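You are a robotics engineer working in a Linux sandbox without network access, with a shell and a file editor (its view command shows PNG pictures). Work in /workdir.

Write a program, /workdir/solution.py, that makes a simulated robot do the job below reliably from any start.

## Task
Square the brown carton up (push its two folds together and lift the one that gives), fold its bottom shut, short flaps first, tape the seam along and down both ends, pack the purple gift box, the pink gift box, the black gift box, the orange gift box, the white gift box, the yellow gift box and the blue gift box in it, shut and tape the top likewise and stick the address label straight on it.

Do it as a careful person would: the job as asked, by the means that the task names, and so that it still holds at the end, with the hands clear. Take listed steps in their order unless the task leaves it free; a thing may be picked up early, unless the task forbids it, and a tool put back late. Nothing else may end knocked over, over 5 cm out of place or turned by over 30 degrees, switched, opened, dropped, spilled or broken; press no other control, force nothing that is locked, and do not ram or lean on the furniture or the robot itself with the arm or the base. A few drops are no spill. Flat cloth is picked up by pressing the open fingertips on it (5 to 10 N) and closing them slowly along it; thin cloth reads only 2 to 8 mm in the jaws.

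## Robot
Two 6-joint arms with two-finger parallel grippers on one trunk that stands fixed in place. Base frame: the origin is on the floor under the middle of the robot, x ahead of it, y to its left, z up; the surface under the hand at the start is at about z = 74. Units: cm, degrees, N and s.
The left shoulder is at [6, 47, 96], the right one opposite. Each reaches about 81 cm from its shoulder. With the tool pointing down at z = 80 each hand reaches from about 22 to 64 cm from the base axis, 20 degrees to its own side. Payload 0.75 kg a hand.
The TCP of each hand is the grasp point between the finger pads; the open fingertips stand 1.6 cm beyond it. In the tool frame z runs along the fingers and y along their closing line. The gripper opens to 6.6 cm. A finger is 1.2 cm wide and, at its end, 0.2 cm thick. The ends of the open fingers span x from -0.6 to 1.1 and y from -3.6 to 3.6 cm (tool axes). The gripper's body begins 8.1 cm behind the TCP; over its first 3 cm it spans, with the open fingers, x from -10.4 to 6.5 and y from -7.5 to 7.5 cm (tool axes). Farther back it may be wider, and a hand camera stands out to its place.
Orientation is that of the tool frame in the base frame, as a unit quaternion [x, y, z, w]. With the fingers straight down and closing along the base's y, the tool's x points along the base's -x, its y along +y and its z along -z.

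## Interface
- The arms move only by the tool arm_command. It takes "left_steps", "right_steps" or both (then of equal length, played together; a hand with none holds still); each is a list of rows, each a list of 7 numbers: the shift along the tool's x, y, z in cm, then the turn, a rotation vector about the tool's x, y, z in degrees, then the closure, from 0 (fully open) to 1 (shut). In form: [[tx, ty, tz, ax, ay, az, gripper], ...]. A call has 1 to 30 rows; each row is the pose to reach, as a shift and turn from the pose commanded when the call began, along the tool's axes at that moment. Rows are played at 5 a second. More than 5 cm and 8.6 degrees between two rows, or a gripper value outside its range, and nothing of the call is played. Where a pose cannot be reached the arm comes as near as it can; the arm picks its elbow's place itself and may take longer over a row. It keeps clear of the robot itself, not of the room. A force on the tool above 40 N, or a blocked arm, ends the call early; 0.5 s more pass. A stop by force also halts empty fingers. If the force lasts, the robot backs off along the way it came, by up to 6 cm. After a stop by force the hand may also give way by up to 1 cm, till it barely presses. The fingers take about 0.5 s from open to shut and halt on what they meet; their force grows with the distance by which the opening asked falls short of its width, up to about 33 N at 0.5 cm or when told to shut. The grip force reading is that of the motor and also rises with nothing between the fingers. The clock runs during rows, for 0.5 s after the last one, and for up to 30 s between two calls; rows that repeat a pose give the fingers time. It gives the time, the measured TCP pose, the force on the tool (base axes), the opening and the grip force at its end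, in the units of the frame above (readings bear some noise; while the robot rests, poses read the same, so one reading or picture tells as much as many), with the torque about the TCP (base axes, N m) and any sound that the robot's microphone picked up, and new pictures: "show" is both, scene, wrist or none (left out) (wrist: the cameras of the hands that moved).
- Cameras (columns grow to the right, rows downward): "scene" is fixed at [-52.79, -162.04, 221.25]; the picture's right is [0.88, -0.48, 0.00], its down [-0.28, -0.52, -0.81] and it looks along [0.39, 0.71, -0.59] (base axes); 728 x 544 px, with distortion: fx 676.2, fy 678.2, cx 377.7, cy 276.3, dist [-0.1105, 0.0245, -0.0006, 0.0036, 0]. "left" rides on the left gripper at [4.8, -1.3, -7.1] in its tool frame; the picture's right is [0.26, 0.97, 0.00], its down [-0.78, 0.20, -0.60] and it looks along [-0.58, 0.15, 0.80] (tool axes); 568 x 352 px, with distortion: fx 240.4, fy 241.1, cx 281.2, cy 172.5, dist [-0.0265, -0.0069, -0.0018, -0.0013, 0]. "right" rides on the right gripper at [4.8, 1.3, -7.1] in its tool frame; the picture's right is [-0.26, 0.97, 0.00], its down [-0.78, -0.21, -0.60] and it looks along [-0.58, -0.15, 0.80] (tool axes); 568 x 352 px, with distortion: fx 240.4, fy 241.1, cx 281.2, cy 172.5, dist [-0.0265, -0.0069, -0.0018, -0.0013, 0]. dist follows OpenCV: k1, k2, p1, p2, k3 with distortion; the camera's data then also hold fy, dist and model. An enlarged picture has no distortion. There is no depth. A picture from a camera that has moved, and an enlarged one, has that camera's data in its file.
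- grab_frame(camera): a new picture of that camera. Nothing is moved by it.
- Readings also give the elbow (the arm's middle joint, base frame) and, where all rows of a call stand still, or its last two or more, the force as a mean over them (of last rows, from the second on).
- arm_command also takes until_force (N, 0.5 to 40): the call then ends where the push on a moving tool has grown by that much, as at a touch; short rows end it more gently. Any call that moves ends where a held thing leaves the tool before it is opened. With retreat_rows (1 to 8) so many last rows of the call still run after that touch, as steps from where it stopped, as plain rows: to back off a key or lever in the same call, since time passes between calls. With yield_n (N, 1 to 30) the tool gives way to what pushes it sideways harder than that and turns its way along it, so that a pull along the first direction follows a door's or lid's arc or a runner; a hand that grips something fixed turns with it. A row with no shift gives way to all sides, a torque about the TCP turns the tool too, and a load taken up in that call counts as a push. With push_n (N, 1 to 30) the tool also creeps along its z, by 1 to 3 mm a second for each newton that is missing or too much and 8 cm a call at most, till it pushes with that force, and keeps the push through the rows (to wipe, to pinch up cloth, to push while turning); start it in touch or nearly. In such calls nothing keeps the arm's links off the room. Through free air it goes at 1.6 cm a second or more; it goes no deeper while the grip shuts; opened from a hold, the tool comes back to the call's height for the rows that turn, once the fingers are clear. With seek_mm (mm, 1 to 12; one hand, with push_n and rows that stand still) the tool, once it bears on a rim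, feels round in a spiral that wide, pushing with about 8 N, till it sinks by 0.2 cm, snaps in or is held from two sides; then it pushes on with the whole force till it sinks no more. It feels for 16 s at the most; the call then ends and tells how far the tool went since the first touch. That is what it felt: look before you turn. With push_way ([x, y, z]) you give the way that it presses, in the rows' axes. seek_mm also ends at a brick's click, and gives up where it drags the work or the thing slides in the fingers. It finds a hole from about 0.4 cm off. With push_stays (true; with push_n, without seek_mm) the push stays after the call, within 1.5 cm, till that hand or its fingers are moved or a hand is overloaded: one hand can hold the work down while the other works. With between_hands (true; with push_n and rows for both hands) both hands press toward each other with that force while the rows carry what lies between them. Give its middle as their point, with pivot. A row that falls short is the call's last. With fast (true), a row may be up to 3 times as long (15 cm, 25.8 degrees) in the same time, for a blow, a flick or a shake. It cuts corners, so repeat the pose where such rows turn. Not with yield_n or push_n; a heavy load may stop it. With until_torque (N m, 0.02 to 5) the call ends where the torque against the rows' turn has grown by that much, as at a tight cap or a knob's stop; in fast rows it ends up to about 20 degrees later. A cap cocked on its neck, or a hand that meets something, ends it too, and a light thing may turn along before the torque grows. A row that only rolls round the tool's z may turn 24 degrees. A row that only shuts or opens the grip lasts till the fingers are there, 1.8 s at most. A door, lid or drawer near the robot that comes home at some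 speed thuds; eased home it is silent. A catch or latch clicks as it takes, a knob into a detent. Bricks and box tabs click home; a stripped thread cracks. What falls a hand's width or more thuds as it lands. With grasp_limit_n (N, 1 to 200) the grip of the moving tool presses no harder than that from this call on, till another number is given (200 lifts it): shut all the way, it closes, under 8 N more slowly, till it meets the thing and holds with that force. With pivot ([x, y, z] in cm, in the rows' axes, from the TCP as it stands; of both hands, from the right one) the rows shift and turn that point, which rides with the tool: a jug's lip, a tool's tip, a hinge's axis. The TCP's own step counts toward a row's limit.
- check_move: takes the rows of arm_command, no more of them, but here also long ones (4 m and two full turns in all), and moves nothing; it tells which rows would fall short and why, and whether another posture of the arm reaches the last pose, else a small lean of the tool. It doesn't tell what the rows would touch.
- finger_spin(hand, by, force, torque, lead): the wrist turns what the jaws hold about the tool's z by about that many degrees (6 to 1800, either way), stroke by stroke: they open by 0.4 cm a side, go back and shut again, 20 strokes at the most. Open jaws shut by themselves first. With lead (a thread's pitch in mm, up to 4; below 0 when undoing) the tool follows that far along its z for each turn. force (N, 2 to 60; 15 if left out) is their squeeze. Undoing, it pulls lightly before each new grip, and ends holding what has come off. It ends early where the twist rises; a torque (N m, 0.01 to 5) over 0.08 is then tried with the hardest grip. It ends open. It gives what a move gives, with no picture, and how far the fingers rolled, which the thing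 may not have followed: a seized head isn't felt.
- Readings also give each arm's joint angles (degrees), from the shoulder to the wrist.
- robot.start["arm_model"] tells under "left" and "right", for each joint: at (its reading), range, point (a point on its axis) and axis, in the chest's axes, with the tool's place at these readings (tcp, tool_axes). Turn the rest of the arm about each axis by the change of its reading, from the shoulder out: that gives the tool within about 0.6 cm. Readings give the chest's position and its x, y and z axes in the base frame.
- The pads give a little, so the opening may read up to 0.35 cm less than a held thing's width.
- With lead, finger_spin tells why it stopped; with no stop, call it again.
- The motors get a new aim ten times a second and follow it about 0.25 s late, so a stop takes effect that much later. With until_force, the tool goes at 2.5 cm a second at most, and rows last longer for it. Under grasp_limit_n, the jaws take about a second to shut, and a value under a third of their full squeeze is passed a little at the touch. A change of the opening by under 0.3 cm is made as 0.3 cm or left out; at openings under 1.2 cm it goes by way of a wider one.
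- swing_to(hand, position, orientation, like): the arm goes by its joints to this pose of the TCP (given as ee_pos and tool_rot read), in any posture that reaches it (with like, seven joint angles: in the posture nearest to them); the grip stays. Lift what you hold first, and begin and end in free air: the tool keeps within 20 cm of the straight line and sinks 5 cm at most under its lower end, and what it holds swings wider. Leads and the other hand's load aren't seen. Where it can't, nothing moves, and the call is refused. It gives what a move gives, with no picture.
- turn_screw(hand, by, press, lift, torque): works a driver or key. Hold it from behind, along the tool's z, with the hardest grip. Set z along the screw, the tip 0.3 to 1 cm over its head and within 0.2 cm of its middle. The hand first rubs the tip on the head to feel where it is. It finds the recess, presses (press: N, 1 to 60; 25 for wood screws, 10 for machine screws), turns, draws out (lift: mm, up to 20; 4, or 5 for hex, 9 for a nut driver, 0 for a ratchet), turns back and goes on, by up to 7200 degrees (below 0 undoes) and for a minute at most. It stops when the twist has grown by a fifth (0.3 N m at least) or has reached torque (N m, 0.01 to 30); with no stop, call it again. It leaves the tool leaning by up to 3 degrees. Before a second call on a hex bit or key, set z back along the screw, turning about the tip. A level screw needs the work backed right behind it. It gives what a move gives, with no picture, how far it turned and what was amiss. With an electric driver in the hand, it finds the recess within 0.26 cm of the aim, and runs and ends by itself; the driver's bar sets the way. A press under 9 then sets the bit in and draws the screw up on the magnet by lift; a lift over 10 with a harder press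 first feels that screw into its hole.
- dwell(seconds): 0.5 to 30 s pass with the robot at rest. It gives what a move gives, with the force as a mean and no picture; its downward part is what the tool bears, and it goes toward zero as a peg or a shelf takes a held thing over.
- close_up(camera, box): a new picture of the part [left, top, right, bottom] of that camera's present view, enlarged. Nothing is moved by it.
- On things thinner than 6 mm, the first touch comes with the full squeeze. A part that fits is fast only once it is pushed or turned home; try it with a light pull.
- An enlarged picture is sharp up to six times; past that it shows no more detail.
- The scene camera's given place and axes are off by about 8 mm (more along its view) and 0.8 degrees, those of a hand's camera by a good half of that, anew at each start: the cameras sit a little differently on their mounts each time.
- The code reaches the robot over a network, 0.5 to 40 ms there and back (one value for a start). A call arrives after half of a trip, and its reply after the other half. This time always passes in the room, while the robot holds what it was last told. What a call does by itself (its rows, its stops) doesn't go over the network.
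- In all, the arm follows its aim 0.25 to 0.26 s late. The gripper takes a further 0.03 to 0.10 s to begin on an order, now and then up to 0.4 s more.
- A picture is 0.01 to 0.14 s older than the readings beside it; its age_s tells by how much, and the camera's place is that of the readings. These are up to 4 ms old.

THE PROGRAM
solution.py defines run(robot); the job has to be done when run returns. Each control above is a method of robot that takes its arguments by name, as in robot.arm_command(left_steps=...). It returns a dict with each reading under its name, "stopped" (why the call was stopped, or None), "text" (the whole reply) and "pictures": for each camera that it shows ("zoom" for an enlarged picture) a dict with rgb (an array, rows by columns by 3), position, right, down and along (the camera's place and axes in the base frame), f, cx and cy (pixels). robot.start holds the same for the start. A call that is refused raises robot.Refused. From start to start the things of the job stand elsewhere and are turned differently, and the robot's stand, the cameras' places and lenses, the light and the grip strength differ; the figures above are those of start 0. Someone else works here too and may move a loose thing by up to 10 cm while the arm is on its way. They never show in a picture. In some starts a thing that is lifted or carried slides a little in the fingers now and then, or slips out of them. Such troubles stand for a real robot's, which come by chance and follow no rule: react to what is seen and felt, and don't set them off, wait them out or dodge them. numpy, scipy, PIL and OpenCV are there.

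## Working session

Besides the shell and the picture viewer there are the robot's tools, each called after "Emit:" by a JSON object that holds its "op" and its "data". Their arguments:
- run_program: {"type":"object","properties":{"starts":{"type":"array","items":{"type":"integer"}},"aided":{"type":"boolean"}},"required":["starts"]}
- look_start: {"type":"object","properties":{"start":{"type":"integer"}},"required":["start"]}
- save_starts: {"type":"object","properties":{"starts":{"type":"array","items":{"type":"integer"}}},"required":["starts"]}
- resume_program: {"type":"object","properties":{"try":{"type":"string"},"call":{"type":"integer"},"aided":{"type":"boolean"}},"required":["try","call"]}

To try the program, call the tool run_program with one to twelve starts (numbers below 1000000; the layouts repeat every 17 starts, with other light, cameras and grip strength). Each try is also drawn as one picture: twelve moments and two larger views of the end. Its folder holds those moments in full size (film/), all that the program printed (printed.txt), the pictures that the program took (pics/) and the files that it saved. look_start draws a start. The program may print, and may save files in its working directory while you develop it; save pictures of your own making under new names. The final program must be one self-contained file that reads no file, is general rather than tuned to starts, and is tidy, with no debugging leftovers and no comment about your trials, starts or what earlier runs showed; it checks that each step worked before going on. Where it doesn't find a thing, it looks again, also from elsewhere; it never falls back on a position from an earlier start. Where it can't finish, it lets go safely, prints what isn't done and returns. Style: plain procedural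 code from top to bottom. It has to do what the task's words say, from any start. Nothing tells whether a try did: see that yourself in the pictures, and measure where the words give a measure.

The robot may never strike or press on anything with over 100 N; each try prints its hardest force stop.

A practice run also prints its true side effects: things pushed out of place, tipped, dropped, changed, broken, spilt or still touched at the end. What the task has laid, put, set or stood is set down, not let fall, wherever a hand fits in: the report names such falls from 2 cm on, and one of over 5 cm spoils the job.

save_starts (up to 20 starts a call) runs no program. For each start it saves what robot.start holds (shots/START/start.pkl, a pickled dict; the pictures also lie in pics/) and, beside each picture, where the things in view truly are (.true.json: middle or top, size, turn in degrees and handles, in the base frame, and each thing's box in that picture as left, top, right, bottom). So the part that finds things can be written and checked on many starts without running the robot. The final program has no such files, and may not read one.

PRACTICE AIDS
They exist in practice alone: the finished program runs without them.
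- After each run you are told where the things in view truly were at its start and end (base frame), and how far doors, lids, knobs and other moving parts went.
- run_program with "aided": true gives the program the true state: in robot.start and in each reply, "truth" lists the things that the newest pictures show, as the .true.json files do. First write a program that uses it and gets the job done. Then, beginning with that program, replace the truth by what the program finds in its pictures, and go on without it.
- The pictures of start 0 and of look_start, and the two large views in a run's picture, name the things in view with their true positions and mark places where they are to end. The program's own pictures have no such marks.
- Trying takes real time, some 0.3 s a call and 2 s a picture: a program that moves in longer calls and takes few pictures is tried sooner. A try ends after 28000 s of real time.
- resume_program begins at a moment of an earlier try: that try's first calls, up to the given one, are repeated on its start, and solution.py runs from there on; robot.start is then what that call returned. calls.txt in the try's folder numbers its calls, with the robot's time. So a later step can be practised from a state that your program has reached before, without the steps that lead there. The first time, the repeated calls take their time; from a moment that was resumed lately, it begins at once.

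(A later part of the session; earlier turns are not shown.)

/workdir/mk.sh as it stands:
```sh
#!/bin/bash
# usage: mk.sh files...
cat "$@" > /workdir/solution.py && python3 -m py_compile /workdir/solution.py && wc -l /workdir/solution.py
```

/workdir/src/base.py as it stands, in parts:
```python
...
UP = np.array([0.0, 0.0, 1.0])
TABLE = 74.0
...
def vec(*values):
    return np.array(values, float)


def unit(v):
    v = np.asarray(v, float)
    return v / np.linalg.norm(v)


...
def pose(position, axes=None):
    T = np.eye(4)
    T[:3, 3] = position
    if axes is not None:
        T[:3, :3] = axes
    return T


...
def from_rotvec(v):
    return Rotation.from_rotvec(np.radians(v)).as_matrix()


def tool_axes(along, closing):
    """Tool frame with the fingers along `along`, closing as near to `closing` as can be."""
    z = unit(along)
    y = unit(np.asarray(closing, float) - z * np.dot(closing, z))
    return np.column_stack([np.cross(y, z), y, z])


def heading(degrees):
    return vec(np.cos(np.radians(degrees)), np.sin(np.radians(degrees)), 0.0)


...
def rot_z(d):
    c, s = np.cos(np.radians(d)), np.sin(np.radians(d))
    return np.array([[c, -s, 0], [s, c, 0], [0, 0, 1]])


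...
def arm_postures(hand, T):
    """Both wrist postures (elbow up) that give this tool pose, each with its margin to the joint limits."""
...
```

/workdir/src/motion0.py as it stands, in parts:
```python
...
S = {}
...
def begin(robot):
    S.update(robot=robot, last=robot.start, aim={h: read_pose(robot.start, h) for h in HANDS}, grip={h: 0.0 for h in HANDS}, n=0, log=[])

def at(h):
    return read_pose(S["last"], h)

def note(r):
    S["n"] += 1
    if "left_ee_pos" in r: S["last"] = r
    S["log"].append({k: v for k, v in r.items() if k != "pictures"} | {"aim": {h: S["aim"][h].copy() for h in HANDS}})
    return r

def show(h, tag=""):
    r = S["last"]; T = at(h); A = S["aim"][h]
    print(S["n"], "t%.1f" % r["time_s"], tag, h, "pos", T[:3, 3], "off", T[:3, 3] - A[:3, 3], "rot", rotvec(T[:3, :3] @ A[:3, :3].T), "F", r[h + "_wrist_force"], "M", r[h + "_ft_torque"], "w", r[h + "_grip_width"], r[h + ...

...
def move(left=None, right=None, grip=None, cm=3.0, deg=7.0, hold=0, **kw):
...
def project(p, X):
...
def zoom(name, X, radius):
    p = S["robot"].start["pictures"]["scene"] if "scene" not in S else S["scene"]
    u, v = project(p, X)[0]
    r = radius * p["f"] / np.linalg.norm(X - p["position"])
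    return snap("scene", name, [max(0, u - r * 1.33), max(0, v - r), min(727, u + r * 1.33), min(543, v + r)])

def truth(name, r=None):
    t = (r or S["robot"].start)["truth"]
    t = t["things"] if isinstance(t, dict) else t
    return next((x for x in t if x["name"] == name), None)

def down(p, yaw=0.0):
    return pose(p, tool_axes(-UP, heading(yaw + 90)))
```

Emit:
{"op": "run_program", "data": {"starts": [13], "aided": true}}

```text
start 13: the program ran to its end; ended at 23 s after 17 calls; force stops 0; side effects: none; picture: runs/003_start13/film.png
truly, at the start (base frame, cm): brown carton middle [35.3, 12.4, 74.2], turned -95.0 degrees; purple gift box middle [32.6, 39.8, 75.9], turned -39.0 degrees; brown carton inside top [30.8, 12.8, 82.8], turned -95.0 degrees; pink gift box middle [49.6, 48.6, 75.9], turned 112.0 degrees; black gift box middle [41.4, 31.1, 75.9], turned -146.0 degrees; orange gift box middle [26.4, 31.0, 75.9], turned -63.0 degrees; white gift box middle [37.0, -37.5, 75.9], turned 162.0 degrees; yellow gift box middle [53.9, -1.4, 75.9], turned -42.0 degrees; blue gift box middle [61.2, -40.1, 75.9], turned -97.0 degrees; address label middle [54.3, 33.0, 81.5], turned -81.0 degrees; brown carton back wall middle [33.9, -4.5, 75.2], turned to 178.0 degrees (shut 90.0, open 0.0); brown carton back top flap middle [43.3, -5.3, 75.2], turned to 0.0 degrees (shut 90.0, open 0.0); brown carton back bottom flap middle [24.6, -3.7, 75.2], turned to 0.0 degrees (shut 90.0, open 0.0); label feeder middle [56.8, 33.4, 77.7], turned -81.0 degrees; brown carton left wall middle [35.6, 15.9, 74.9], turned to 2.0 degrees (shut 90.0, open 0.0); red tape gun middle [39.9, -24.3, 76.9], turned -6.0 degrees
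truly, at the end (base frame, cm): brown carton middle [35.3, 12.4, 74.2], turned -95.0 degrees; purple gift box middle [32.6, 39.8, 75.9], turned -39.0 degrees; brown carton inside top [30.8, 12.8, 82.8], turned -95.0 degrees; pink gift box middle [49.6, 48.6, 75.9], turned 112.0 degrees; black gift box middle [41.4, 31.1, 75.9], turned -146.0 degrees; orange gift box middle [26.4, 31.0, 75.9], turned -63.0 degrees; white gift box middle [37.0, -37.5, 75.9], turned 162.0 degrees; yellow gift box middle [53.9, -1.4, 75.9], turned -42.0 degrees; blue gift box middle [61.2, -40.1, 75.9], turned -97.0 degrees; address label middle [54.3, 33.0, 81.5], turned -81.0 degrees; red tape gun middle [39.9, -24.3, 76.9], turned -6.0 degrees; red spring middle [31.7, -57.0, 75.0], turned -90.0 degrees; tall bronze bearing middle [41.2, -57.0, 75.3], turned -90.0 degrees; red spring middle [31.7, -62.2, 75.0], turned -20.0 degrees; low brass bearing middle [41.2, -63.0, 74.8], turned -87.0 degrees; red spring middle [31.7, -67.4, 75.0], turned 50.0 degrees
truly, parts that move: brown carton back wall turns from 90 (shut) to 0 (open) degrees: 178 at the start, 178 to 178 on the way, 178 at the end; brown carton back top flap turns from 90 (shut) to 0 (open) degrees: 0 at the start, 0 to 0 on the way, 0 at the end; brown carton back bottom flap turns from 90 (shut) to 0 (open) degrees: 0 at the start, 0 to 0 on the way, 0 at the end; brown carton left wall turns from 90 (shut) to 0 (open) degrees: 2 at the start, 2 to 2 on the way, 2 at the end; brown carton right top flap turns from 90 (shut) to 0 (open) degrees: -0 at the start, -0 to -0 on the way, -0 at the end; brown carton right wall turns from 90 (shut) to 0 (open) degrees: 2 at the start, 2 to 2 on the way, 2 at the end; brown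 carton right bottom flap turns from 90 (shut) to 0 (open) degrees: -0 at the start, -0 to -0 on the way, -0 at the end
ff [-0.15 -0.14 -1.08] rot [-0.8   2.07 -0.41] F [3.2, 1.6, -3.5] M [0.11, -0.15, -0.06] w 6.6 0.0 q [26.7, 34.3, 0.0, 74.8, 11.4, 95.6, 25.9] 
[(array([32.66, 20.61, 94.97, 13.22, 85.95, 29.21]), np.float64(40.045146304554905)), (array([  32.66,   20.61,   94.97, -166.78,  -85.95, -150.79]), np.float64(8.2185052147492))]
13 t19.0  right pos [ 34.11 -23.92  90.55] off [ 0.18 -0.25 -0.35] rot [-0.76  1.6   0.29] F [6.5, 5.3, -0.5] M [-0.13, 0.04, 0.08] w 6.6 0.0 q [32.3, 22.2, 0.0, 93.8, 13.1, 87.5, 28.8] 
15 t20.6  right pos [ 30.05 -39.82  99.45] off [ 0.05  0.18 -0.55] rot [-0.34  1.38  0.  ] F [4.8, 1.4, 3.0] M [0.04, 0.14, -0.05] w 6.6 0.0 q [16.5, -17.9, 0.0, 121.3, 0.1, 78.1, 16.5] 
time_s: 20.6
left_ee_pos: [25.09, 50.11, 110.05]
left_tool_rot: [0.0, 1.0, -0.003, -0.005]
left_wrist_force: [2.1, 0.2, 0.6]
left_ft_torque: [0.08, -0.06, 0.0]
left_grip_width: 6.6
left_grasp_force: 0.0
left_joint angles: [-9.4, -30.3, 0.0, 110.5, 0.1, 100.5, -9.4]
left_elbow: [-3.91, 45.38, 124.91]
right_ee_pos: [30.05, -39.82, 99.45]
right_tool_rot: [0.0, 1.0, -0.003, -0.012]
right_wrist_force: [4.8, 1.4, 3.0]
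right_ft_torque: [0.04, 0.14, -0.05]
right_grip_width: 6.6
right_grasp_force: 0.0
right_joint angles: [16.5, -17.9, 0.0, 121.3, 0.1, 78.1, 16.5]
right_elbow: [2.6, -48.01, 126.41]
chest position: [0.0, -0.0, 96.02]
chest axes: [[1.0, 0.0, 0.0], [0.0, 1.0, 0.0], [0.0, 0.0, 1.0]]
16 t23.1  right pos [ 29.98 -39.87  99.43] off [-0.02  0.13 -0.57] rot [-0.46  1.38  0.  ] F [5.0, 1.7, 1.5] M [-0.02, 0.1, -0.03] w 6.6 0.0 q [16.5, -18.1, 0.0, 121.5, 0.1, 78.0, 16.4] 
time_s: 23.1
left_ee_pos: [25.08, 50.11, 110.08]
left_tool_rot: [0.0, 1.0, -0.002, -0.005]
left_wrist_force: [2.1, 0.7, 0.1]
left_mean force: [2.01, 0.25, -0.31]
left_ft_torque: [0.03, -0.04, 0.02]
left_grip_width: 6.6
left_grasp_force: 0.0
left_joint angles: [-9.4, -30.3, 0.0, 110.4, 0.1, 100.5, -9.4]
left_elbow: [-3.91, 45.38, 124.91]
right_ee_pos: [29.98, -39.87, 99.43]
right_tool_rot: [0.0, 1.0, -0.004, -0.012]
right_wrist_force: [5.0, 1.7, 1.5]
right_mean force: [5.43, 2.14, 1.51]
right_ft_torque: [-0.02, 0.1, -0.03]
right_grip_width: 6.6
right_grasp_force: 0.0
right_joint angles: [16.5, -18.1, 0.0, 121.5, 0.1, 78.0, 16.4]
right_elbow: [2.49, -47.99, 126.42]
chest position: [0.0, -0.0, 96.02]
chest axes: [[1.0, 0.0, 0.0], [0.0, 1.0, 0.0], [0.0, 0.0, 1.0]]
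right hand would fall short: row 2 (row 2: the arm is stretched; short by 26.9 cm and 0.0 degrees; no clear posture reaches the last pose from here)
```

```bash
cd /workdir; cut -c1-220 runs/003_start13/printed.txt | grep -v '^\[(' | grep -E '^[0-9/]' ; cat > w/mos.py <<'E'
import sys
from PIL import Image, ImageDraw
args=sys.argv[1:]
cols=int(args[0]); scale=float(args[1]); files=args[2:]
ims=[Image.open(f).convert('RGB') for f in files]
w=max(i.size[0] for i in ims); h=max(i.size[1] for i in ims)
w,h=int(w*scale),int(h*scale)
rows=(len(ims)+cols-1)//cols
M=Image.new('RGB',(w*cols,h*rows))
for j,(i,f) in enumerate(zip(ims,files)):
    i=i.resize((int(i.size[0]*scale),int(i.size[1]*scale)),Image.LANCZOS)
    ImageDraw.Draw(i).text((3,3),f.split('/')[-1][:-4],fill=(0,255,0))
    M.paste(i,((j%cols)*w,(j//cols)*h))
M.save('/workdir/w/m.png')
E
cd runs/003_start13; python3 ../../w/mos.py 3 1 clear.png gun_all.png gun_front.png h0.png h1.png h2.png h3.png h4.png
```

```text
/workdir/runs/003_start13
1 t4.0  left pos [ 25.13  50.07 109.72] off [ 0.13  0.07 -0.28] rot [-0.34  1.15  0.  ] F [1.3, -1.0, -3.2] M [0.08, -0.13, 0.04] w 6.6 0.1 q [-9.2, -30.0, 0.0, 110.9, 0.1, 100.3, -9.3] 
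1 t4.0  right pos [ 24.95 -54.8  110.09] off [-0.05  0.2   0.09] rot [0.46 0.23 0.23] F [-3.9, 1.8, -4.3] M [-0.06, -0.15, 0.01] w 6.6 0.2 q [-22.7, -28.2, 0.0, 109.0, 0.3, 99.7, -22.9] 
5 t8.4  right pos [ 48.92 -25.56  89.32] off [ 0.07 -0.32  0.42] rot [ 0.23  0.28 -0.04] F [-9.7, -3.8, -1.8] M [0.02, -0.12, -0.01] w 6.6 0.1 q [23.2, 43.0, 0.0, 58.2, 8.1, 97.5, 23.0] 
7 t10.9  right pos [ 50.58 -27.5   85.74] off [-0.26 -0.05 -1.16] rot [-0.66  2.58 -0.49] F [10.0, 5.7, -0.6] M [-0.03, 0.15, -0.03] w 6.6 0.1 q [25.7, 40.5, 0.0, 68.4, -5.1, 82.1, -32.8] 
9 t15.2  right pos [ 50.54 -25.5   85.62] off [-0.3  -0.05 -1.28] rot [-0.65  2.14  0.57] F [9.7, 4.1, -1.7] M [-0.07, 0.1, 0.05] w 6.6 0.1 q [21.7, 36.9, 0.0, 75.0, 10.6, 72.2, 77.7] 
11 t17.7  right pos [ 41.74 -24.65  89.82] off [-0.15 -0.14 -1.08] rot [-0.8   2.07 -0.41] F [3.2, 1.6, -3.5] M [0.11, -0.15, -0.06] w 6.6 0.0 q [26.7, 34.3, 0.0, 74.8, 11.4, 95.6, 25.9] 
13 t19.0  right pos [ 34.11 -23.92  90.55] off [ 0.18 -0.25 -0.35] rot [-0.76  1.6   0.29] F [6.5, 5.3, -0.5] M [-0.13, 0.04, 0.08] w 6.6 0.0 q [32.3, 22.2, 0.0, 93.8, 13.1, 87.5, 28.8] 
15 t20.6  right pos [ 30.05 -39.82  99.45] off [ 0.05  0.18 -0.55] rot [-0.34  1.38  0.  ] F [4.8, 1.4, 3.0] M [0.04, 0.14, -0.05] w 6.6 0.0 q [16.5, -17.9, 0.0, 121.3, 0.1, 78.1, 16.5] 
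16 t23.1  right pos [ 29.98 -39.87  99.43] off [-0.02  0.13 -0.57] rot [-0.46  1.38  0.  ] F [5.0, 1.7, 1.5] M [-0.02, 0.1, -0.03] w 6.6 0.0 q [16.5, -18.1, 0.0, 121.5, 0.1, 78.0, 16.4] 
```

View /workdir/w/m.png

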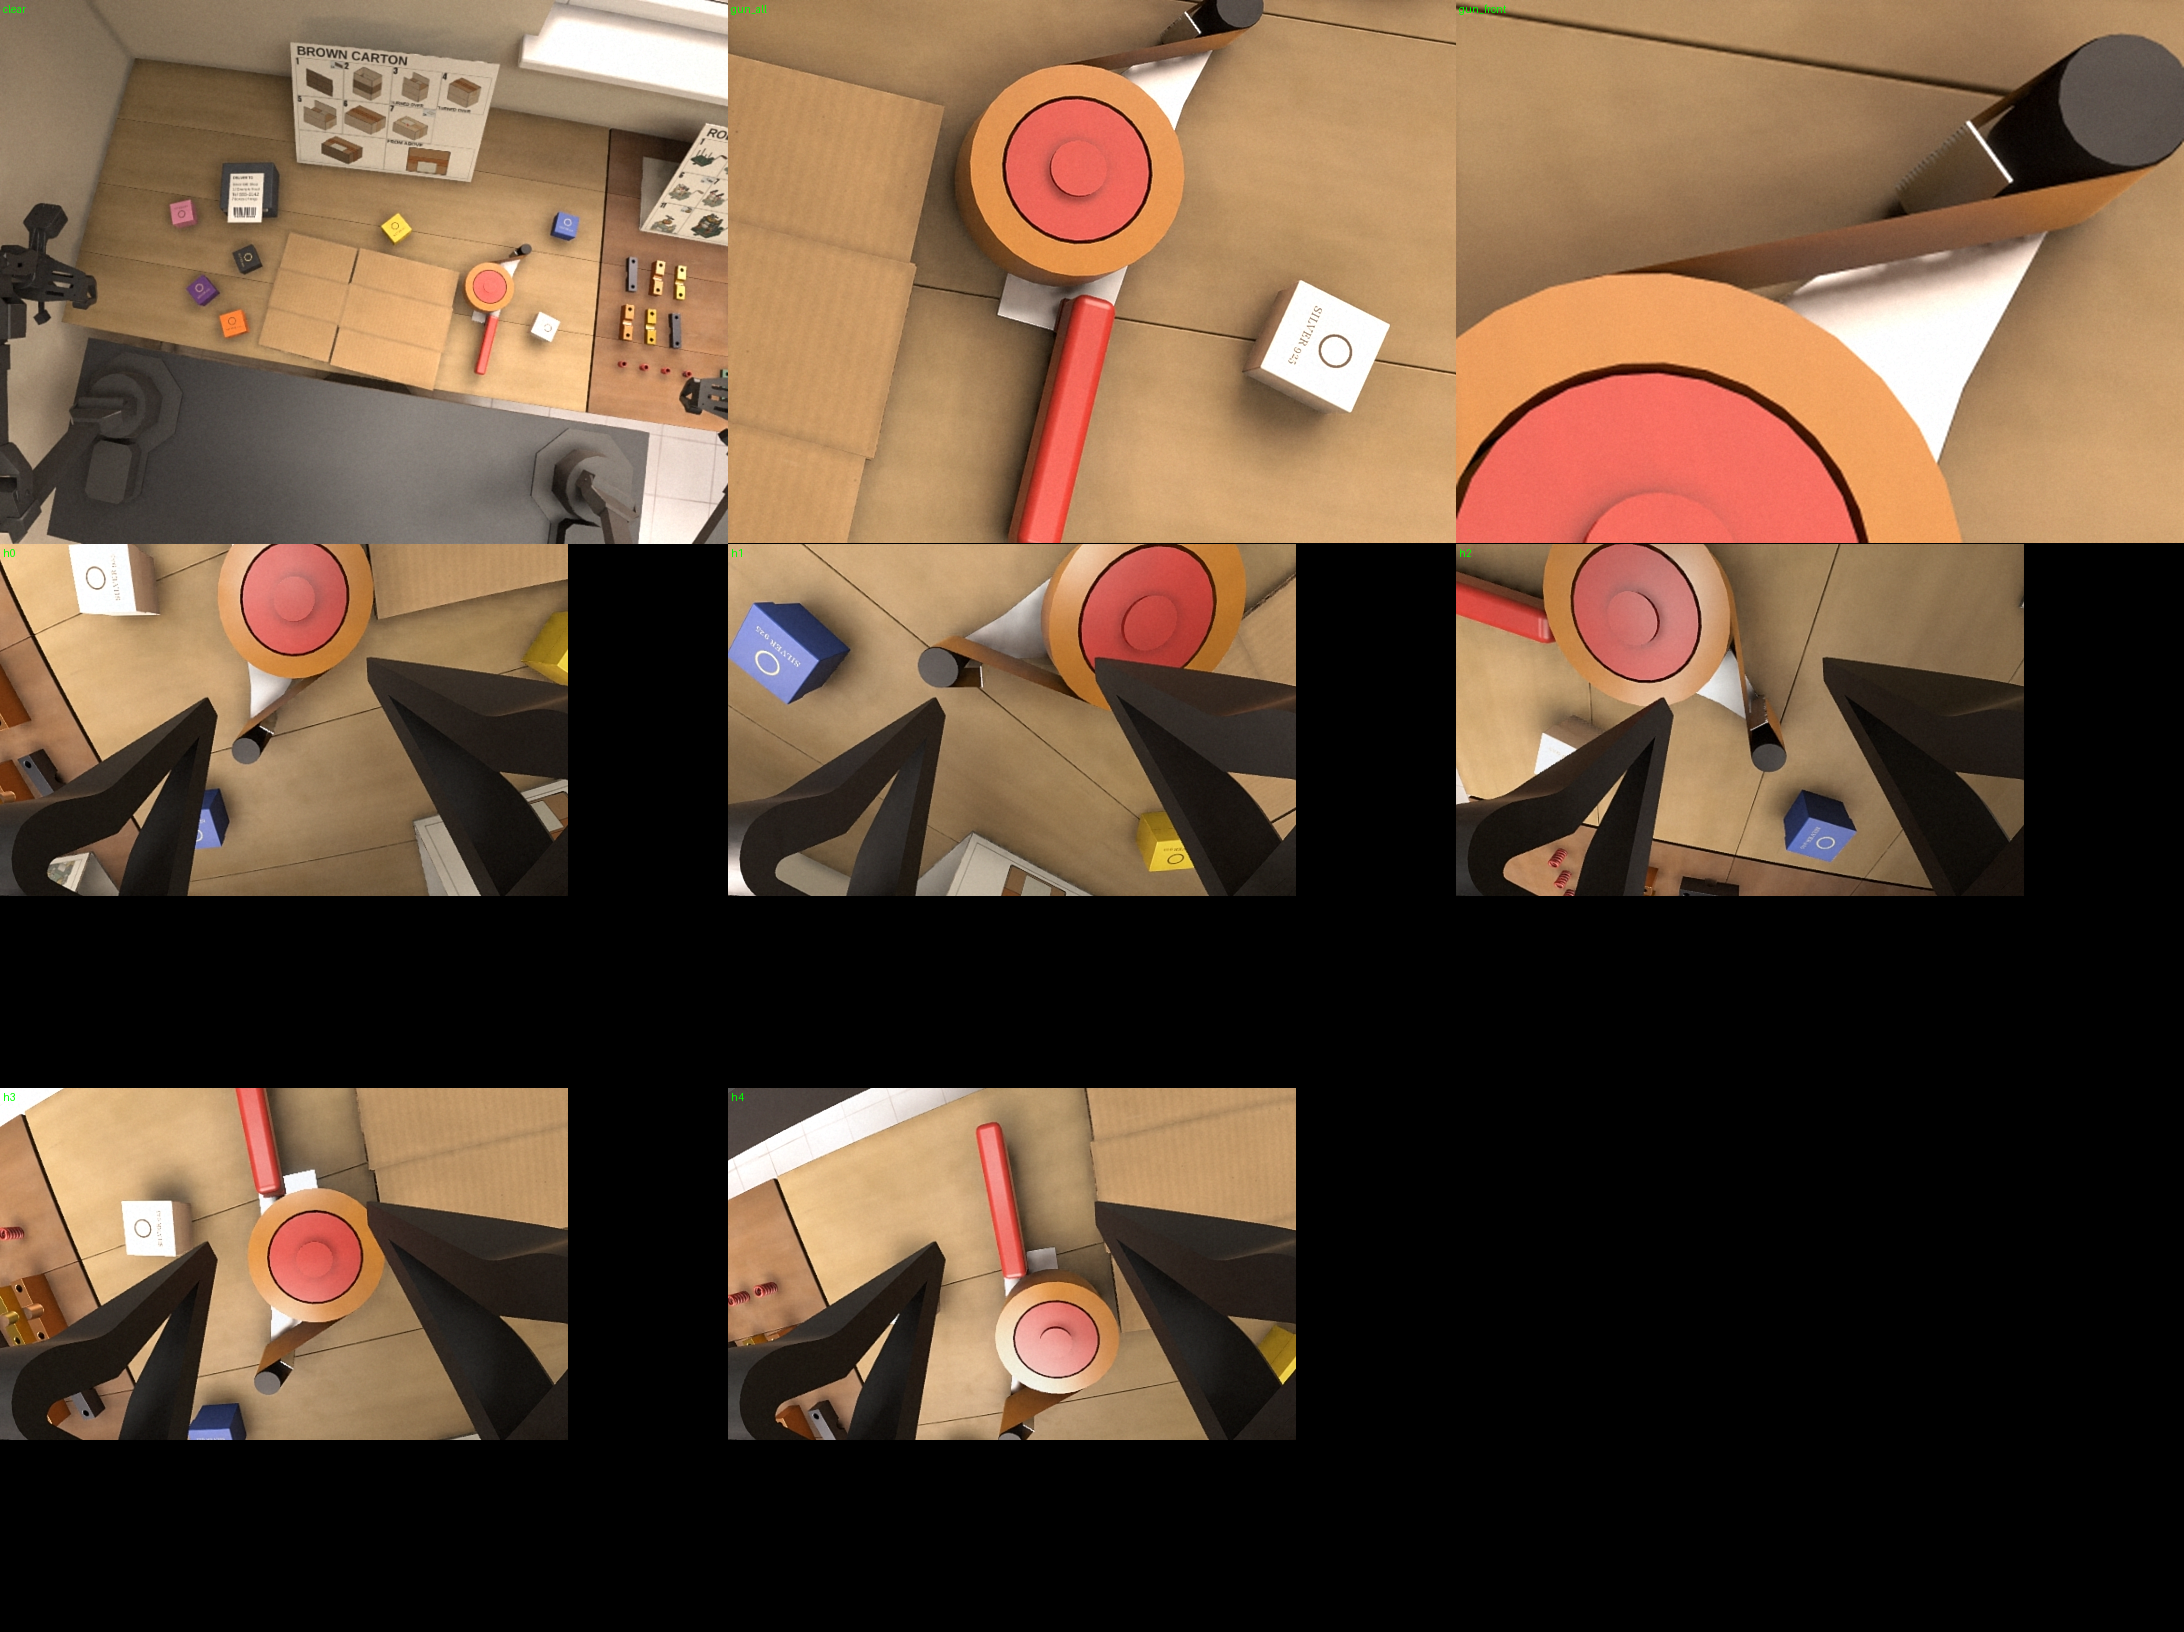

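```bash
cd /workdir && cat > w/dev.py <<'E'
import sys,pickle,glob,json; sys.path.insert(0,'/workdir/src')
exec(open('/workdir/src/base.py').read()); exec(open('/workdir/src/motion0.py').read())
def load(f): return pickle.load(open(f,'rb'))
def rect(p,origin,ex,ey,xr,yr,res=0.03):
    xs=np.arange(xr[0],xr[1],res); ys=np.arange(yr[1],yr[0],-res)
    X,Y=np.meshgrid(xs,ys)
    P=origin+X[...,None]*ex+Y[...,None]*ey
    uv=project(p,P.reshape(-1,3)).reshape(X.shape+(2,)).astype(np.float32)
    return cv2.remap(p['rgb'],uv[...,0],uv[...,1],cv2.INTER_LINEAR)
def grid(im,xr,yr,res=0.03,step=1):
    im=im.copy()
    for x in np.arange(np.ceil(xr[0]),xr[1],step):
        u=int((x-xr[0])/res); im[::4,u]=(0,255,255); cv2.putText(im,'%g'%x,(u+1,10),0,0.35,(255,255,255))
    for y in np.arange(np.ceil(yr[0])+step,yr[1],step):
        v=int((yr[1]-y)/res); im[v,::4]=(0,255,255); cv2.putText(im,'%g'%y,(0,v-1),0,0.35,(255,255,255))
    return im
def save(im,f='/workdir/w/m.png'): Image.fromarray(im).save(f)
E
cat > w/t2.py <<'E'
exec(open('/workdir/w/dev.py').read())
p=load('runs/003_start13/gun_all.pkl'); q=load('runs/003_start13/gun_front.pkl'); c=load('runs/003_start13/clear.pkl')
ex=heading(-6); ey=heading(84)
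xr,yr=(-18,20),(-8,10)
a=rect(p,vec(39.9,-24.3,79.6),ex,ey,xr,yr); b=rect(q,vec(39.9,-24.3,79.6),ex,ey,xr,yr); cc=rect(c,vec(39.9,-24.3,79.6),ex,ey,xr,yr)
m=b.sum(2)>0; a[m]=b[m]; m=a.sum(2)==0; a[m]=cc[m]
save(grid(a,xr,yr))
E
python3 w/t2.py
```

```text
(no output)
```

View /workdir/w/m.png

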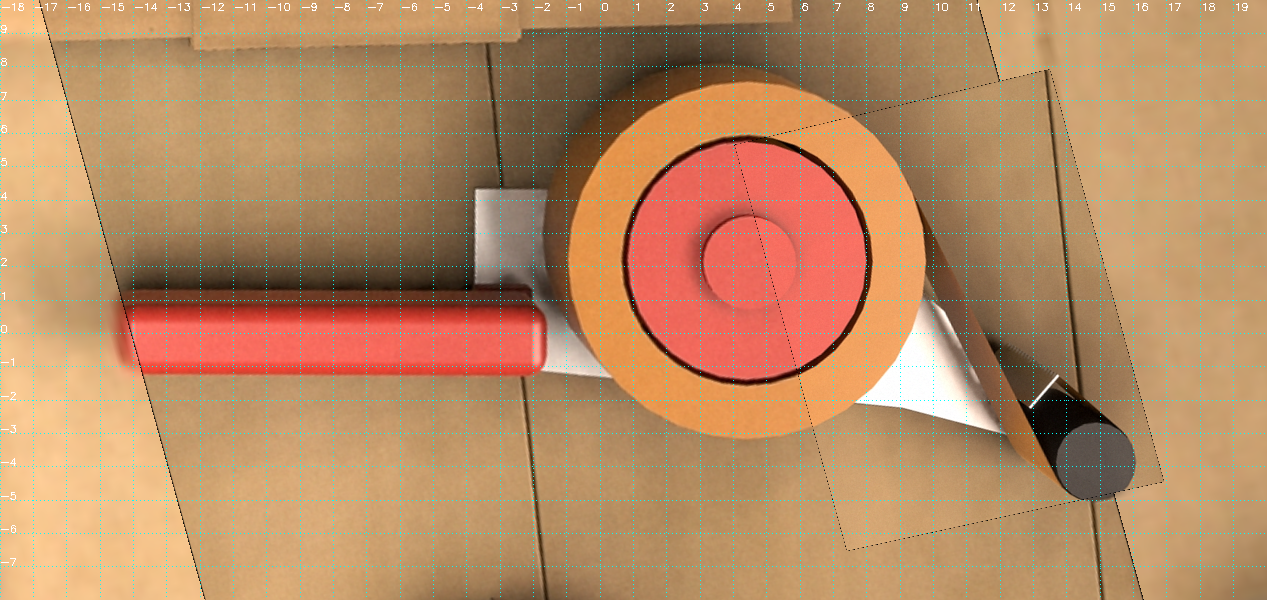

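```bash
cd /workdir && cat >> w/dev.py <<'E'
from scipy.optimize import least_squares
def campose(p): return pose(p['position'],np.column_stack([p['right'],p['down'],p['along']]))
def with_pose(p,T): return p|{'position':T[:3,3],'right':T[:3,0],'down':T[:3,1],'along':T[:3,2]}
def delta(x): return pose(x[:3],from_rotvec(x[3:6]))
def corners(t):
    s=np.array(t['size'])/2
    return np.array([[i,j,k] for i in(-1,1) for j in(-1,1) for k in(-1,1)])*s@rot_z(t['yaw']).T+t['centre']
def things(p):
    t=p['truth']; return t['things'] if isinstance(t,dict) else t
E
cat > w/t3.py <<'E'
exec(open('/workdir/w/dev.py').read())
for s in range(0,17,2):
  st=load(f'shots/{s}/start.pkl')
  for cam in ['scene','left']:
    p=st['pictures'][cam]; tr=json.load(open(f'shots/{s}/pics/000_{cam}.true.json'))['things']
    tr=[t for t in tr if 'box' in t and ('gift' in t['name'] or 'label' in t['name'])]
    def res(x):
        q=with_pose(p,campose(p)@delta(x)); o=[]
        for t in tr:
            uv=project(q,corners(t)); o+=list(np.r_[uv.min(0),uv.max(0)]-t['box'])
        return np.r_[o,x*0.05]
    r=least_squares(res,np.zeros(6),loss='soft_l1')
    print(s,cam,len(tr),'before %.1f after %.1f'%(np.abs(res(np.zeros(6))).mean(),np.abs(r.fun).mean()),r.x)
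E
python3 w/t3.py
```

```text
0 scene 9 before 6.8 after 1.3 [-6.97 -0.19 -2.54 -0.87  1.17 -0.96]
0 left 5 before 8.3 after 2.3 [ 1.29  1.16 -0.24  3.98 -1.37  3.24]
2 scene 9 before 0.9 after 0.8 [-0.93 -0.6  -0.48 -0.22  0.2  -0.06]
2 left 4 before 7.1 after 4.5 [-0.85 14.79  5.   23.66  5.72 -7.26]
4 scene 8 before 2.6 after 1.3 [-1.45 -1.5   1.12 -1.18  0.6  -1.28]
4 left 4 before 2.1 after 0.3 [-0.24  0.84 -0.21  0.87 -0.82 -0.69]
6 scene 8 before 8.6 after 1.1 [-0.08  0.06  0.96  0.86  1.18 -0.37]
6 left 5 before 7.4 after 0.9 [ 0.41  1.91 -0.64  3.29  2.09 -0.47]
8 scene 8 before 4.1 after 0.7 [-1.09 -0.57 -0.89 -0.61 -0.23 -0.9 ]
8 left 5 before 4.7 after 0.4 [ 0.5   0.99  0.48  3.66 -0.41  0.84]
10 scene 8 before 7.0 after 0.7 [-0.61  0.32 -0.09 -0.12  1.6   0.12]
10 left 5 before 6.2 after 0.5 [0.54 1.58 0.15 0.41 1.07 0.44]
12 scene 8 before 1.7 after 0.4 [-1.07  0.73  0.68  0.41  0.36 -0.21]
12 left 5 before 3.0 after 0.6 [-0.19 -0.3   0.64 -1.51  0.76  0.17]
14 scene 8 before 1.7 after 0.4 [-1.96 -0.69 -1.   -0.06  0.79 -0.11]
14 left 4 before 10.5 after 0.4 [-0.43 -0.31 -0.76 -3.1  -1.83  4.83]
16 scene 8 before 5.3 after 0.3 [-1.39  0.87  0.53  0.63 -0.24 -0.82]
16 left 4 before 4.8 after 0.8 [-0.66 -0.28 -0.39 -1.84  0.   -2.91]
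```

```bash
cd /workdir && cat > w/e2.py <<'E'

def run(robot):
    begin(robot)
    p = robot.start["pictures"]["scene"]
    move(left=down(vec(25, 50, 110), 0), right=down(vec(42, -40, 105), 0))
    X = vec(42, -35, 103)
    v = unit(X + UP * 8 - p["position"]); z = unit(-UP - v * np.dot(-UP, v))
    for k, (cl, g) in enumerate([(v, 0), (np.cross(z, v), 0), (np.cross(z, v), 1)]):
        T = pose(X, tool_axes(z, cl))
        if not arm_postures("right", T) or arm_postures("right", T)[0][1] < 0: T = pose(X, tool_axes(z, -cl))
        print(arm_postures("right", T))
        move(right=T, grip=g, hold=3); show("right")
        zoom("g%d" % k, X - z * 9, 15)
E
./mk.sh src/base.py src/motion0.py w/e2.py
```

```text
221 /workdir/solution.py
```

Emit:
{"op": "run_program", "data": {"starts": [15], "aided": true}}

```text
start 15: the program ran to its end; ended at 12 s after 7 calls; force stops 0; side effects: none; picture: runs/004_start15/film.png
truly, at the start (base frame, cm): purple gift box middle [44.2, 43.7, 75.9], turned 147.0 degrees; brown carton inside top [36.7, 9.8, 82.8], turned -62.0 degrees; pink gift box middle [31.4, 39.9, 75.9], turned -76.0 degrees; black gift box middle [35.4, 30.9, 75.9], turned 38.0 degrees; orange gift box middle [43.5, 31.7, 75.9], turned -176.0 degrees; white gift box middle [56.0, -49.5, 75.9], turned 161.0 degrees; yellow gift box middle [36.6, -50.0, 75.9], turned 69.0 degrees; blue gift box middle [75.6, -32.7, 75.9], turned -15.0 degrees; address label middle [61.0, 25.5, 81.5], turned -52.0 degrees; brown carton left bottom flap middle [31.1, 10.8, 74.9], turned to 0.0 degrees (shut 90.0, open 0.0); brown carton left wall middle [39.0, 14.9, 74.9], turned to 2.0 degrees (shut 90.0, open 0.0); brown carton front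 bottom flap middle [32.3, 7.5, 74.2], turned to 0.0 degrees (shut 90.0, open 0.0); brown carton left top flap middle [47.0, 19.1, 74.9], turned to 0.0 degrees (shut 90.0, open 0.0); brown carton back bottom flap middle [40.2, -7.6, 75.2], turned to 0.0 degrees (shut 90.0, open 0.0); brown carton front top flap middle [49.0, 16.2, 74.2], turned to 0.0 degrees (shut 90.0, open 0.0); brown carton right bottom flap middle [42.2, -10.5, 74.5], turned to -0.0 degrees (shut 90.0, open 0.0)
truly, at the end (base frame, cm): purple gift box middle [44.2, 43.7, 75.9], turned 147.0 degrees; brown carton inside top [36.7, 9.8, 82.8], turned -62.0 degrees; pink gift box middle [31.4, 39.9, 75.9], turned -76.0 degrees; black gift box middle [35.4, 30.9, 75.9], turned 38.0 degrees; orange gift box middle [43.5, 31.7, 75.9], turned -176.0 degrees; white gift box middle [56.0, -49.5, 75.9], turned 161.0 degrees; yellow gift box middle [36.6, -50.0, 75.9], turned 69.0 degrees; blue gift box middle [75.6, -32.7, 75.9], turned -15.0 degrees; address label middle [61.0, 25.5, 81.5], turned -52.0 degrees; red tape gun middle [45.0, -30.6, 76.9], turned -23.0 degrees; brown carton right bottom flap middle [42.2, -10.5, 74.5], turned to -0.0 degrees (shut 90.0, open 0.0); brown carton back bottom flap middle [40.2, -7.6, 75.2], turned to 0.0 degrees (shut 90.0, open 0.0); tall bronze bearing middle [46.2, -62.0, 75.3], turned -90.0 degrees; red spring middle [36.7, -62.0, 75.0], turned -90.0 degrees; brown carton right wall middle [50.1, -6.4, 74.5], turned to 2.0 degrees (shut 90.0, open 0.0); dark bearing cap middle [57.7, -62.5, 74.9], turned -87.0 degrees
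truly, parts that move: brown carton left bottom flap turns from 90 (shut) to 0 (open) degrees: 0 at the start, 0 to 0 on the way, 0 at the end; brown carton left wall turns from 90 (shut) to 0 (open) degrees: 2 at the start, 2 to 2 on the way, 2 at the end; brown carton front bottom flap turns from 90 (shut) to 0 (open) degrees: 0 at the start, 0 to 0 on the way, 0 at the end; brown carton left top flap turns from 90 (shut) to 0 (open) degrees: 0 at the start, 0 to 0 on the way, 0 at the end; brown carton back bottom flap turns from 90 (shut) to 0 (open) degrees: 0 at the start, 0 to 0 on the way, 0 at the end; brown carton front top flap turns from 90 (shut) to 0 (open) degrees: 0 at the start, 0 to 0 on the way, 0 at the end; brown carton right bottom flap turns from 90 (shut) to 0 (open) degrees: -0 at the start, -0 to -0 on the way, -0 at the end; brown carton right wall turns from 90 (shut) to 0 (open) degrees: 2 at the start, 2 to 2 on the way, 2 at the end
[(array([ 28.8 ,  20.21,  74.3 , -21.47, 111.15,  48.19]), np.float64(14.853006669382353)), (array([  28.8 ,   20.21,   74.3 ,  158.53, -111.15, -131.81]), np.float64(-6.146993330617647))]
2 t5.5  right pos [ 41.78 -35.09 103.04] off [-0.22 -0.09  0.04] rot [ 1.11 -0.08  0.08] F [-6.1, -3.8, -3.2] M [0.15, -0.14, 0.06] w 6.61 0.1 q [28.5, 19.4, 0.0, 75.1, -20.6, 110.5, 48.0] 
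[(array([ 28.8 ,  20.21,  74.3 , -21.47, 111.15, 138.19]), np.float64(14.853006669382353)), (array([  28.8 ,   20.21,   74.3 ,  158.53, -111.15,  -41.81]), np.float64(-6.146993330617647))]
4 t9.4  right pos [ 41.83 -35.06 103.1 ] off [-0.17 -0.06  0.1 ] rot [1.01 0.21 0.28] F [-3.3, -0.2, 0.2] M [-0.01, 0.07, 0.0] w 6.61 0.0 q [28.5, 19.6, 0.0, 74.8, -20.7, 110.7, 137.6] 
[(array([ 28.8 ,  20.21,  74.3 , -21.47, 111.15, 138.19]), np.float64(14.853006669382353)), (array([  28.8 ,   20.21,   74.3 ,  158.53, -111.15,  -41.81]), np.float64(-6.146993330617647))]
6 t11.5  right pos [ 41.85 -35.05 103.1 ] off [-0.15 -0.05  0.1 ] rot [1.04 0.06 0.06] F [-3.6, -2.9, -1.2] M [0.03, -0.06, 0.01] w 0.0 26.2 q [28.5, 19.6, 0.0, 74.7, -20.7, 110.7, 137.9]
```

```bash
cd /workdir && cat > w/t4.py <<'E'
exec(open('/workdir/w/dev.py').read())
ims=[]
for k in range(3):
    p=load(f'runs/004_start15/g{k}.pkl'); T=p['tools']['right']
    ex=T[:3,0] if k==0 else T[:3,1]
    xr,yr=(-13,11),(-4,24)
    ims.append(grid(rect(p,T[:3,3],ex,-T[:3,2],xr,yr,0.05),xr,yr,0.05,2))
save(np.hstack(ims))
E
python3 w/t4.py
```

```text
(no output)
```

View /workdir/w/m.png

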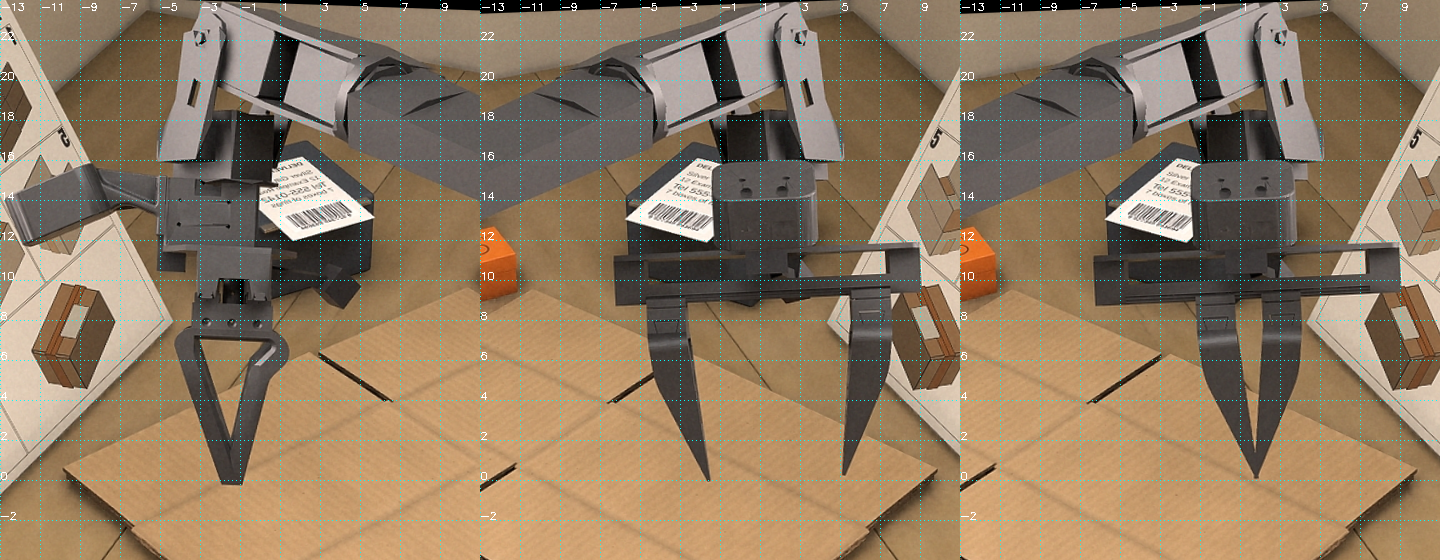

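```bash
cd /workdir && cat >> src/motion0.py <<'E'

def tip_pose(tip, along, closing):
    R = tool_axes(along, closing)
    return pose(np.asarray(tip) - R[:, 2] * 1.6 - R[:, 0] * 0.25, R)

def margin(h, T):
    P = arm_postures(h, T)
    return P[0][1] if P else -99

def settle(h, T, n=2, **kw):
    for _ in range(n):
        A = S["aim"][h]; M = at(h)
        move(**{h: pose(A[:3, 3] + T[:3, 3] - M[:3, 3], T[:3, :3] @ M[:3, :3].T @ A[:3, :3])}, hold=1, **kw)

def angles(r=None):
    if r is None:
        r = S["robot"].grab_frame(camera="scene"); note(r)
        Image.fromarray(r["pictures"]["scene"]["rgb"]).save("s%03d.png" % S["n"])
    t = r["truth"]; t = t["things"] if isinstance(t, dict) else t
    print("   ", S["n"], "; ".join("%s %s" % (x["name"].replace("brown carton", "C"), x["now"] if "now" in x else (x.get("centre", x.get("top")), x.get("yaw"), x.get("tilt"))) for x in t if "carton" in x["name"] or "gun" in x["name"]))
    return t

def checkpoint(**extra):
    pickle.dump({"aim": S["aim"], "grip": S["grip"], "n": S["n"], "last": {k: v for k, v in S["last"].items() if k != "pictures"}, "scene": S.get("scene") or S["robot"].start["pictures"]["scene"], "extra": extra}, open("ck%d.pkl" % S["n"], "wb"))
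    print("CHECKPOINT", S["n"])

def resume(robot, run, n):
    import glob
    c = pickle.load(open(glob.glob("/workdir/runs/%03d_*/ck%d.pkl" % (run, n))[0], "rb"))
    S.update(robot=robot, log=[], **{k: c[k] for k in ("aim", "grip", "n", "last", "scene")})
    return c["extra"]
E
cat > w/e3.py <<'E'

def run(robot):
    begin(robot)
    ins = truth("brown carton inside")
    u = heading(ins["yaw"] + 180); v = heading(ins["yaw"] + 90)
    o = vec(*ins["top"][:2], TABLE) + v * 4.45
    P = lambda a, b, c: o + a * u + b * v + c * UP
    dl = unit(-UP - 0.35 * u); dr = unit(-UP + 0.35 * u)
    L = lambda a, c: tip_pose(P(a, 0, c), dl, v)
    R = lambda a, c, d=dr: tip_pose(P(a, 0, c), d, -v)
    print(arm_postures("left", L(13, 0)), arm_postures("right", R(-30, 0)))
    move(left=L(13.5, 12), right=R(-31, 12), grip=0.3)
    move(left=L(13.5, 2), right=R(-31, 2))
    settle("left", L(13.5, 2), 1); settle("right", R(-31, 2), 1)
    show("left"); show("right")
    sh = lambda h, d: pose(S["aim"][h][:3, 3] + d, S["aim"][h][:3, :3])
    move(left=sh("left", -UP * 2.2), right=sh("right", -UP * 2.2), cm=0.5); show("left"); show("right"); angles()
    move(left=sh("left", -u * 1.5), right=sh("right", u * 2.5), cm=0.5); show("left"); show("right"); angles()
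    checkpoint(o=o, u=u, v=v)
    A0 = S["aim"]["right"].copy()
    for seg in ([4, 8, 12, 16, 20], [25, 30, 35, 40, 45], [55, 65, 75, 85, 90]):
        move(right=[pose(A0[:3, 3] + u * (17 - 17 * np.cos(np.radians(a)) + min(a / 10, 0.8)) + UP * 16 * np.sin(np.radians(a)), A0[:3, :3]) for a in seg], cm=1)
        show("left"); show("right"); angles()
    checkpoint(o=o, u=u, v=v)
    move(right=sh("right", -u * 12), cm=1); angles()
    note(robot.dwell(seconds=10)); angles()
E
./mk.sh src/base.py src/motion0.py w/e3.py
```

```text
265 /workdir/solution.py
```

Emit:
{"op": "run_program", "data": {"starts": [13], "aided": true}}

```text
start 13: the program ran to its end; ended at 33 s after 18 calls; force stops 1, the hardest at 40 N; side effects: order box is still touched; picture: runs/005_start13/film.png
truly, at the start (base frame, cm): brown carton middle [35.3, 12.4, 74.2], turned -95.0 degrees; purple gift box middle [32.6, 39.8, 75.9], turned -39.0 degrees; brown carton inside top [30.8, 12.8, 82.8], turned -95.0 degrees; pink gift box middle [49.6, 48.6, 75.9], turned 112.0 degrees; black gift box middle [41.4, 31.1, 75.9], turned -146.0 degrees; orange gift box middle [26.4, 31.0, 75.9], turned -63.0 degrees; white gift box middle [37.0, -37.5, 75.9], turned 162.0 degrees; yellow gift box middle [53.9, -1.4, 75.9], turned -42.0 degrees; blue gift box middle [61.2, -40.1, 75.9], turned -97.0 degrees; address label middle [54.3, 33.0, 81.5], turned -81.0 degrees; brown carton back wall middle [33.9, -4.5, 75.2], turned to 178.0 degrees (shut 90.0, open 0.0); brown carton back top flap middle [43.3, -5.3, 75.2], turned to 0.0 degrees (shut 90.0, open 0.0); brown carton back bottom flap middle [24.6, -3.7, 75.2], turned to 0.0 degrees (shut 90.0, open 0.0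); label feeder middle [56.8, 33.4, 77.7], turned -81.0 degrees; brown carton left wall middle [35.6, 15.9, 74.9], turned to 2.0 degrees (shut 90.0, open 0.0); red tape gun middle [39.9, -24.3, 76.9], turned -6.0 degrees
truly, at the end (base frame, cm): brown carton middle [35.3, 12.4, 74.2], turned -95.0 degrees; purple gift box middle [32.6, 39.8, 75.9], turned -39.0 degrees; brown carton inside top [30.8, 12.8, 82.8], turned -95.0 degrees; pink gift box middle [49.6, 48.6, 75.9], turned 112.0 degrees; black gift box middle [41.6, 31.2, 75.9], turned -145.0 degrees; orange gift box middle [26.4, 31.0, 75.9], turned -63.0 degrees; white gift box middle [37.0, -37.5, 75.9], turned 162.0 degrees; yellow gift box middle [53.9, -1.4, 75.9], turned -42.0 degrees; blue gift box middle [61.2, -40.1, 75.9], turned -97.0 degrees; address label middle [54.3, 33.0, 81.5], turned -81.0 degrees; brown carton left wall middle [35.6, 15.9, 74.9], turned to 2.0 degrees (shut 90.0, open 0.0); brown carton left bottom flap middle [26.6, 16.7, 74.9], turned to 0.0 degrees (shut 90.0, open 0.0); brown carton left top flap middle [44.5, 15.2, 74.9], turned to 0.0 degrees (shut 90.0, open 0.0); brown carton front bottom flap middle [25.9, 13.2, 74.2], turned to 0.0 degrees (shut 90.0, open 0.0); brown carton front top flap middle [44.6, 11.7, 74.2], turned to 0.0 degrees (shut 90.0, open 0.0); brown carton back wall middle [33.9, -4.5, 75.2], turned to 178.0 degrees (shut 90.0, open 0.0)
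truly, parts that move: brown carton back wall turns from 90 (shut) to 0 (open) degrees: 178 at the start, 178 to 178 on the way, 178 at the end; brown carton back top flap turns from 90 (shut) to 0 (open) degrees: 0 at the start, 0 to 0 on the way, 0 at the end; brown carton back bottom flap turns from 90 (shut) to 0 (open) degrees: 0 at the start, 0 to 0 on the way, 0 at the end; brown carton left wall turns from 90 (shut) to 0 (open) degrees: 2 at the start, 2 to 2 on the way, 2 at the end; brown carton left top flap turns from 90 (shut) to 0 (open) degrees: 0 at the start, 0 to 0 on the way, 0 at the end; brown carton left bottom flap turns from 90 (shut) to 0 (open) degrees: 0 at the start, 0 to 0 on the way, 0 at the end; brown carton front top flap turns from 90 (shut) to 0 (open) degrees: 0 at the start, 0 to 0 on the way, 0 at the end; brown carton front bottom flap turns from 90 (shut) to 0 (open) degrees: 0 at the start, 0 to 0 on the way, 0 at the end
se is now the measured one
    8 C ([35.3, 12.4, 74.2], -95.0, 0); C inside ([30.8, 12.8, 82.8], -95.0, None); C left wall 2.0; red tape gun ([39.9, -24.3, 76.9], -6.0, 0); C left bottom flap 0.0; C left top flap 0.0; C back wall 178.0; C front bottom flap 0.0
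CHECKPOINT 8
9 t12.6  left pos [36.1  25.59 75.72] off [-0.03  0.    0.01] rot [ 0.08  0.08 -0.01] F [-3.4, 2.0, 4.7] M [0.03, -0.13, 0.09] w 4.54 0.1 q [26.0, 26.2, 0.0, 122.6, 38.0, 29.6, -102.6] 
9 t12.6  right pos [ 32.28 -17.64  80.08] off [-0.49 -0.78 -1.16] rot [-1.28  1.08 -0.24] F [-0.8, -1.0, -4.4] M [0.07, -0.09, 0.0] w 4.6 0.0 q [41.8, 19.9, 0.0, 120.3, 26.0, 30.1, -65.0] 
    10 C ([35.3, 12.4, 74.2], -95.0, 0); C inside ([30.8, 12.8, 82.8], -95.0, None); C left wall 2.0; red tape gun ([39.9, -24.3, 76.9], -6.0, 0); C left bottom flap 0.0; C left top flap 0.0; C back wall 178.0; C front bottom flap 0.0
11 t15.3  left pos [36.09 25.59 75.72] off [-0.04  0.    0.01] rot [ 0.08  0.08 -0.01] F [-2.8, 1.3, 3.2] M [0.02, -0.02, 0.05] w 4.56 0.0 q [26.0, 26.2, 0.0, 122.7, 38.0, 29.6, -102.6] 
11 t15.3  right pos [ 32.74 -13.63  85.71] off [-0.37 -0.71 -1.37] rot [-1.51  1.17 -0.23] F [-0.9, -0.8, -4.5] M [0.08, -0.08, -0.04] w 4.6 0.1 q [45.9, 16.8, 0.0, 110.6, 17.9, 41.0, -51.7] 
    12 C ([35.3, 12.4, 74.2], -95.0, 0); C inside ([30.8, 12.8, 82.8], -95.0, None); C left wall 2.0; C left bottom flap 0.0; C left top flap 0.0; C back wall 178.0; C front bottom flap 0.0; C front top flap 0.0
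13 t18.9  left pos [36.08 25.59 75.72] off [-0.05  0.    0.01] rot [ 0.08  0.08 -0.01] F [-1.4, 0.4, 1.7] M [0.02, 0.04, -0.03] w 4.56 0.0 q [26.0, 26.2, 0.0, 122.7, 38.0, 29.6, -102.6] 
13 t18.9  right pos [34.24 -1.36 91.81] off [ 0.08 -0.41  0.04] rot [-0.34 -0.29 -0.13] F [-4.9, -7.8, -2.1] M [0.13, -0.07, -0.03] w 4.6 0.1 q [54.9, 28.1, 0.0, 79.2, 10.9, 56.7, -35.3] 
    14 C ([35.3, 12.4, 74.2], -95.0, 0); C inside ([30.8, 12.8, 82.8], -95.0, None); C left wall 2.0; C left bottom flap 0.0; C left top flap 0.0; C front bottom flap 0.0; C front top flap 0.0; C back wall 178.0
CHECKPOINT 14
    16 C ([35.3, 12.4, 74.2], -95.0, 0); C inside ([30.8, 12.8, 82.8], -95.0, None); C left wall 2.0; C left bottom flap 0.0; C left top flap 0.0; C front bottom flap 0.0; C front top flap 0.0; C back wall 178.0
    18 C ([35.3, 12.4, 74.2], -95.0, 0); C inside ([30.8, 12.8, 82.8], -95.0, None); C left wall 2.0; C left bottom flap 0.0; C left top flap 0.0; C front bottom flap 0.0; C front top flap 0.0; C back wall 178.0
```

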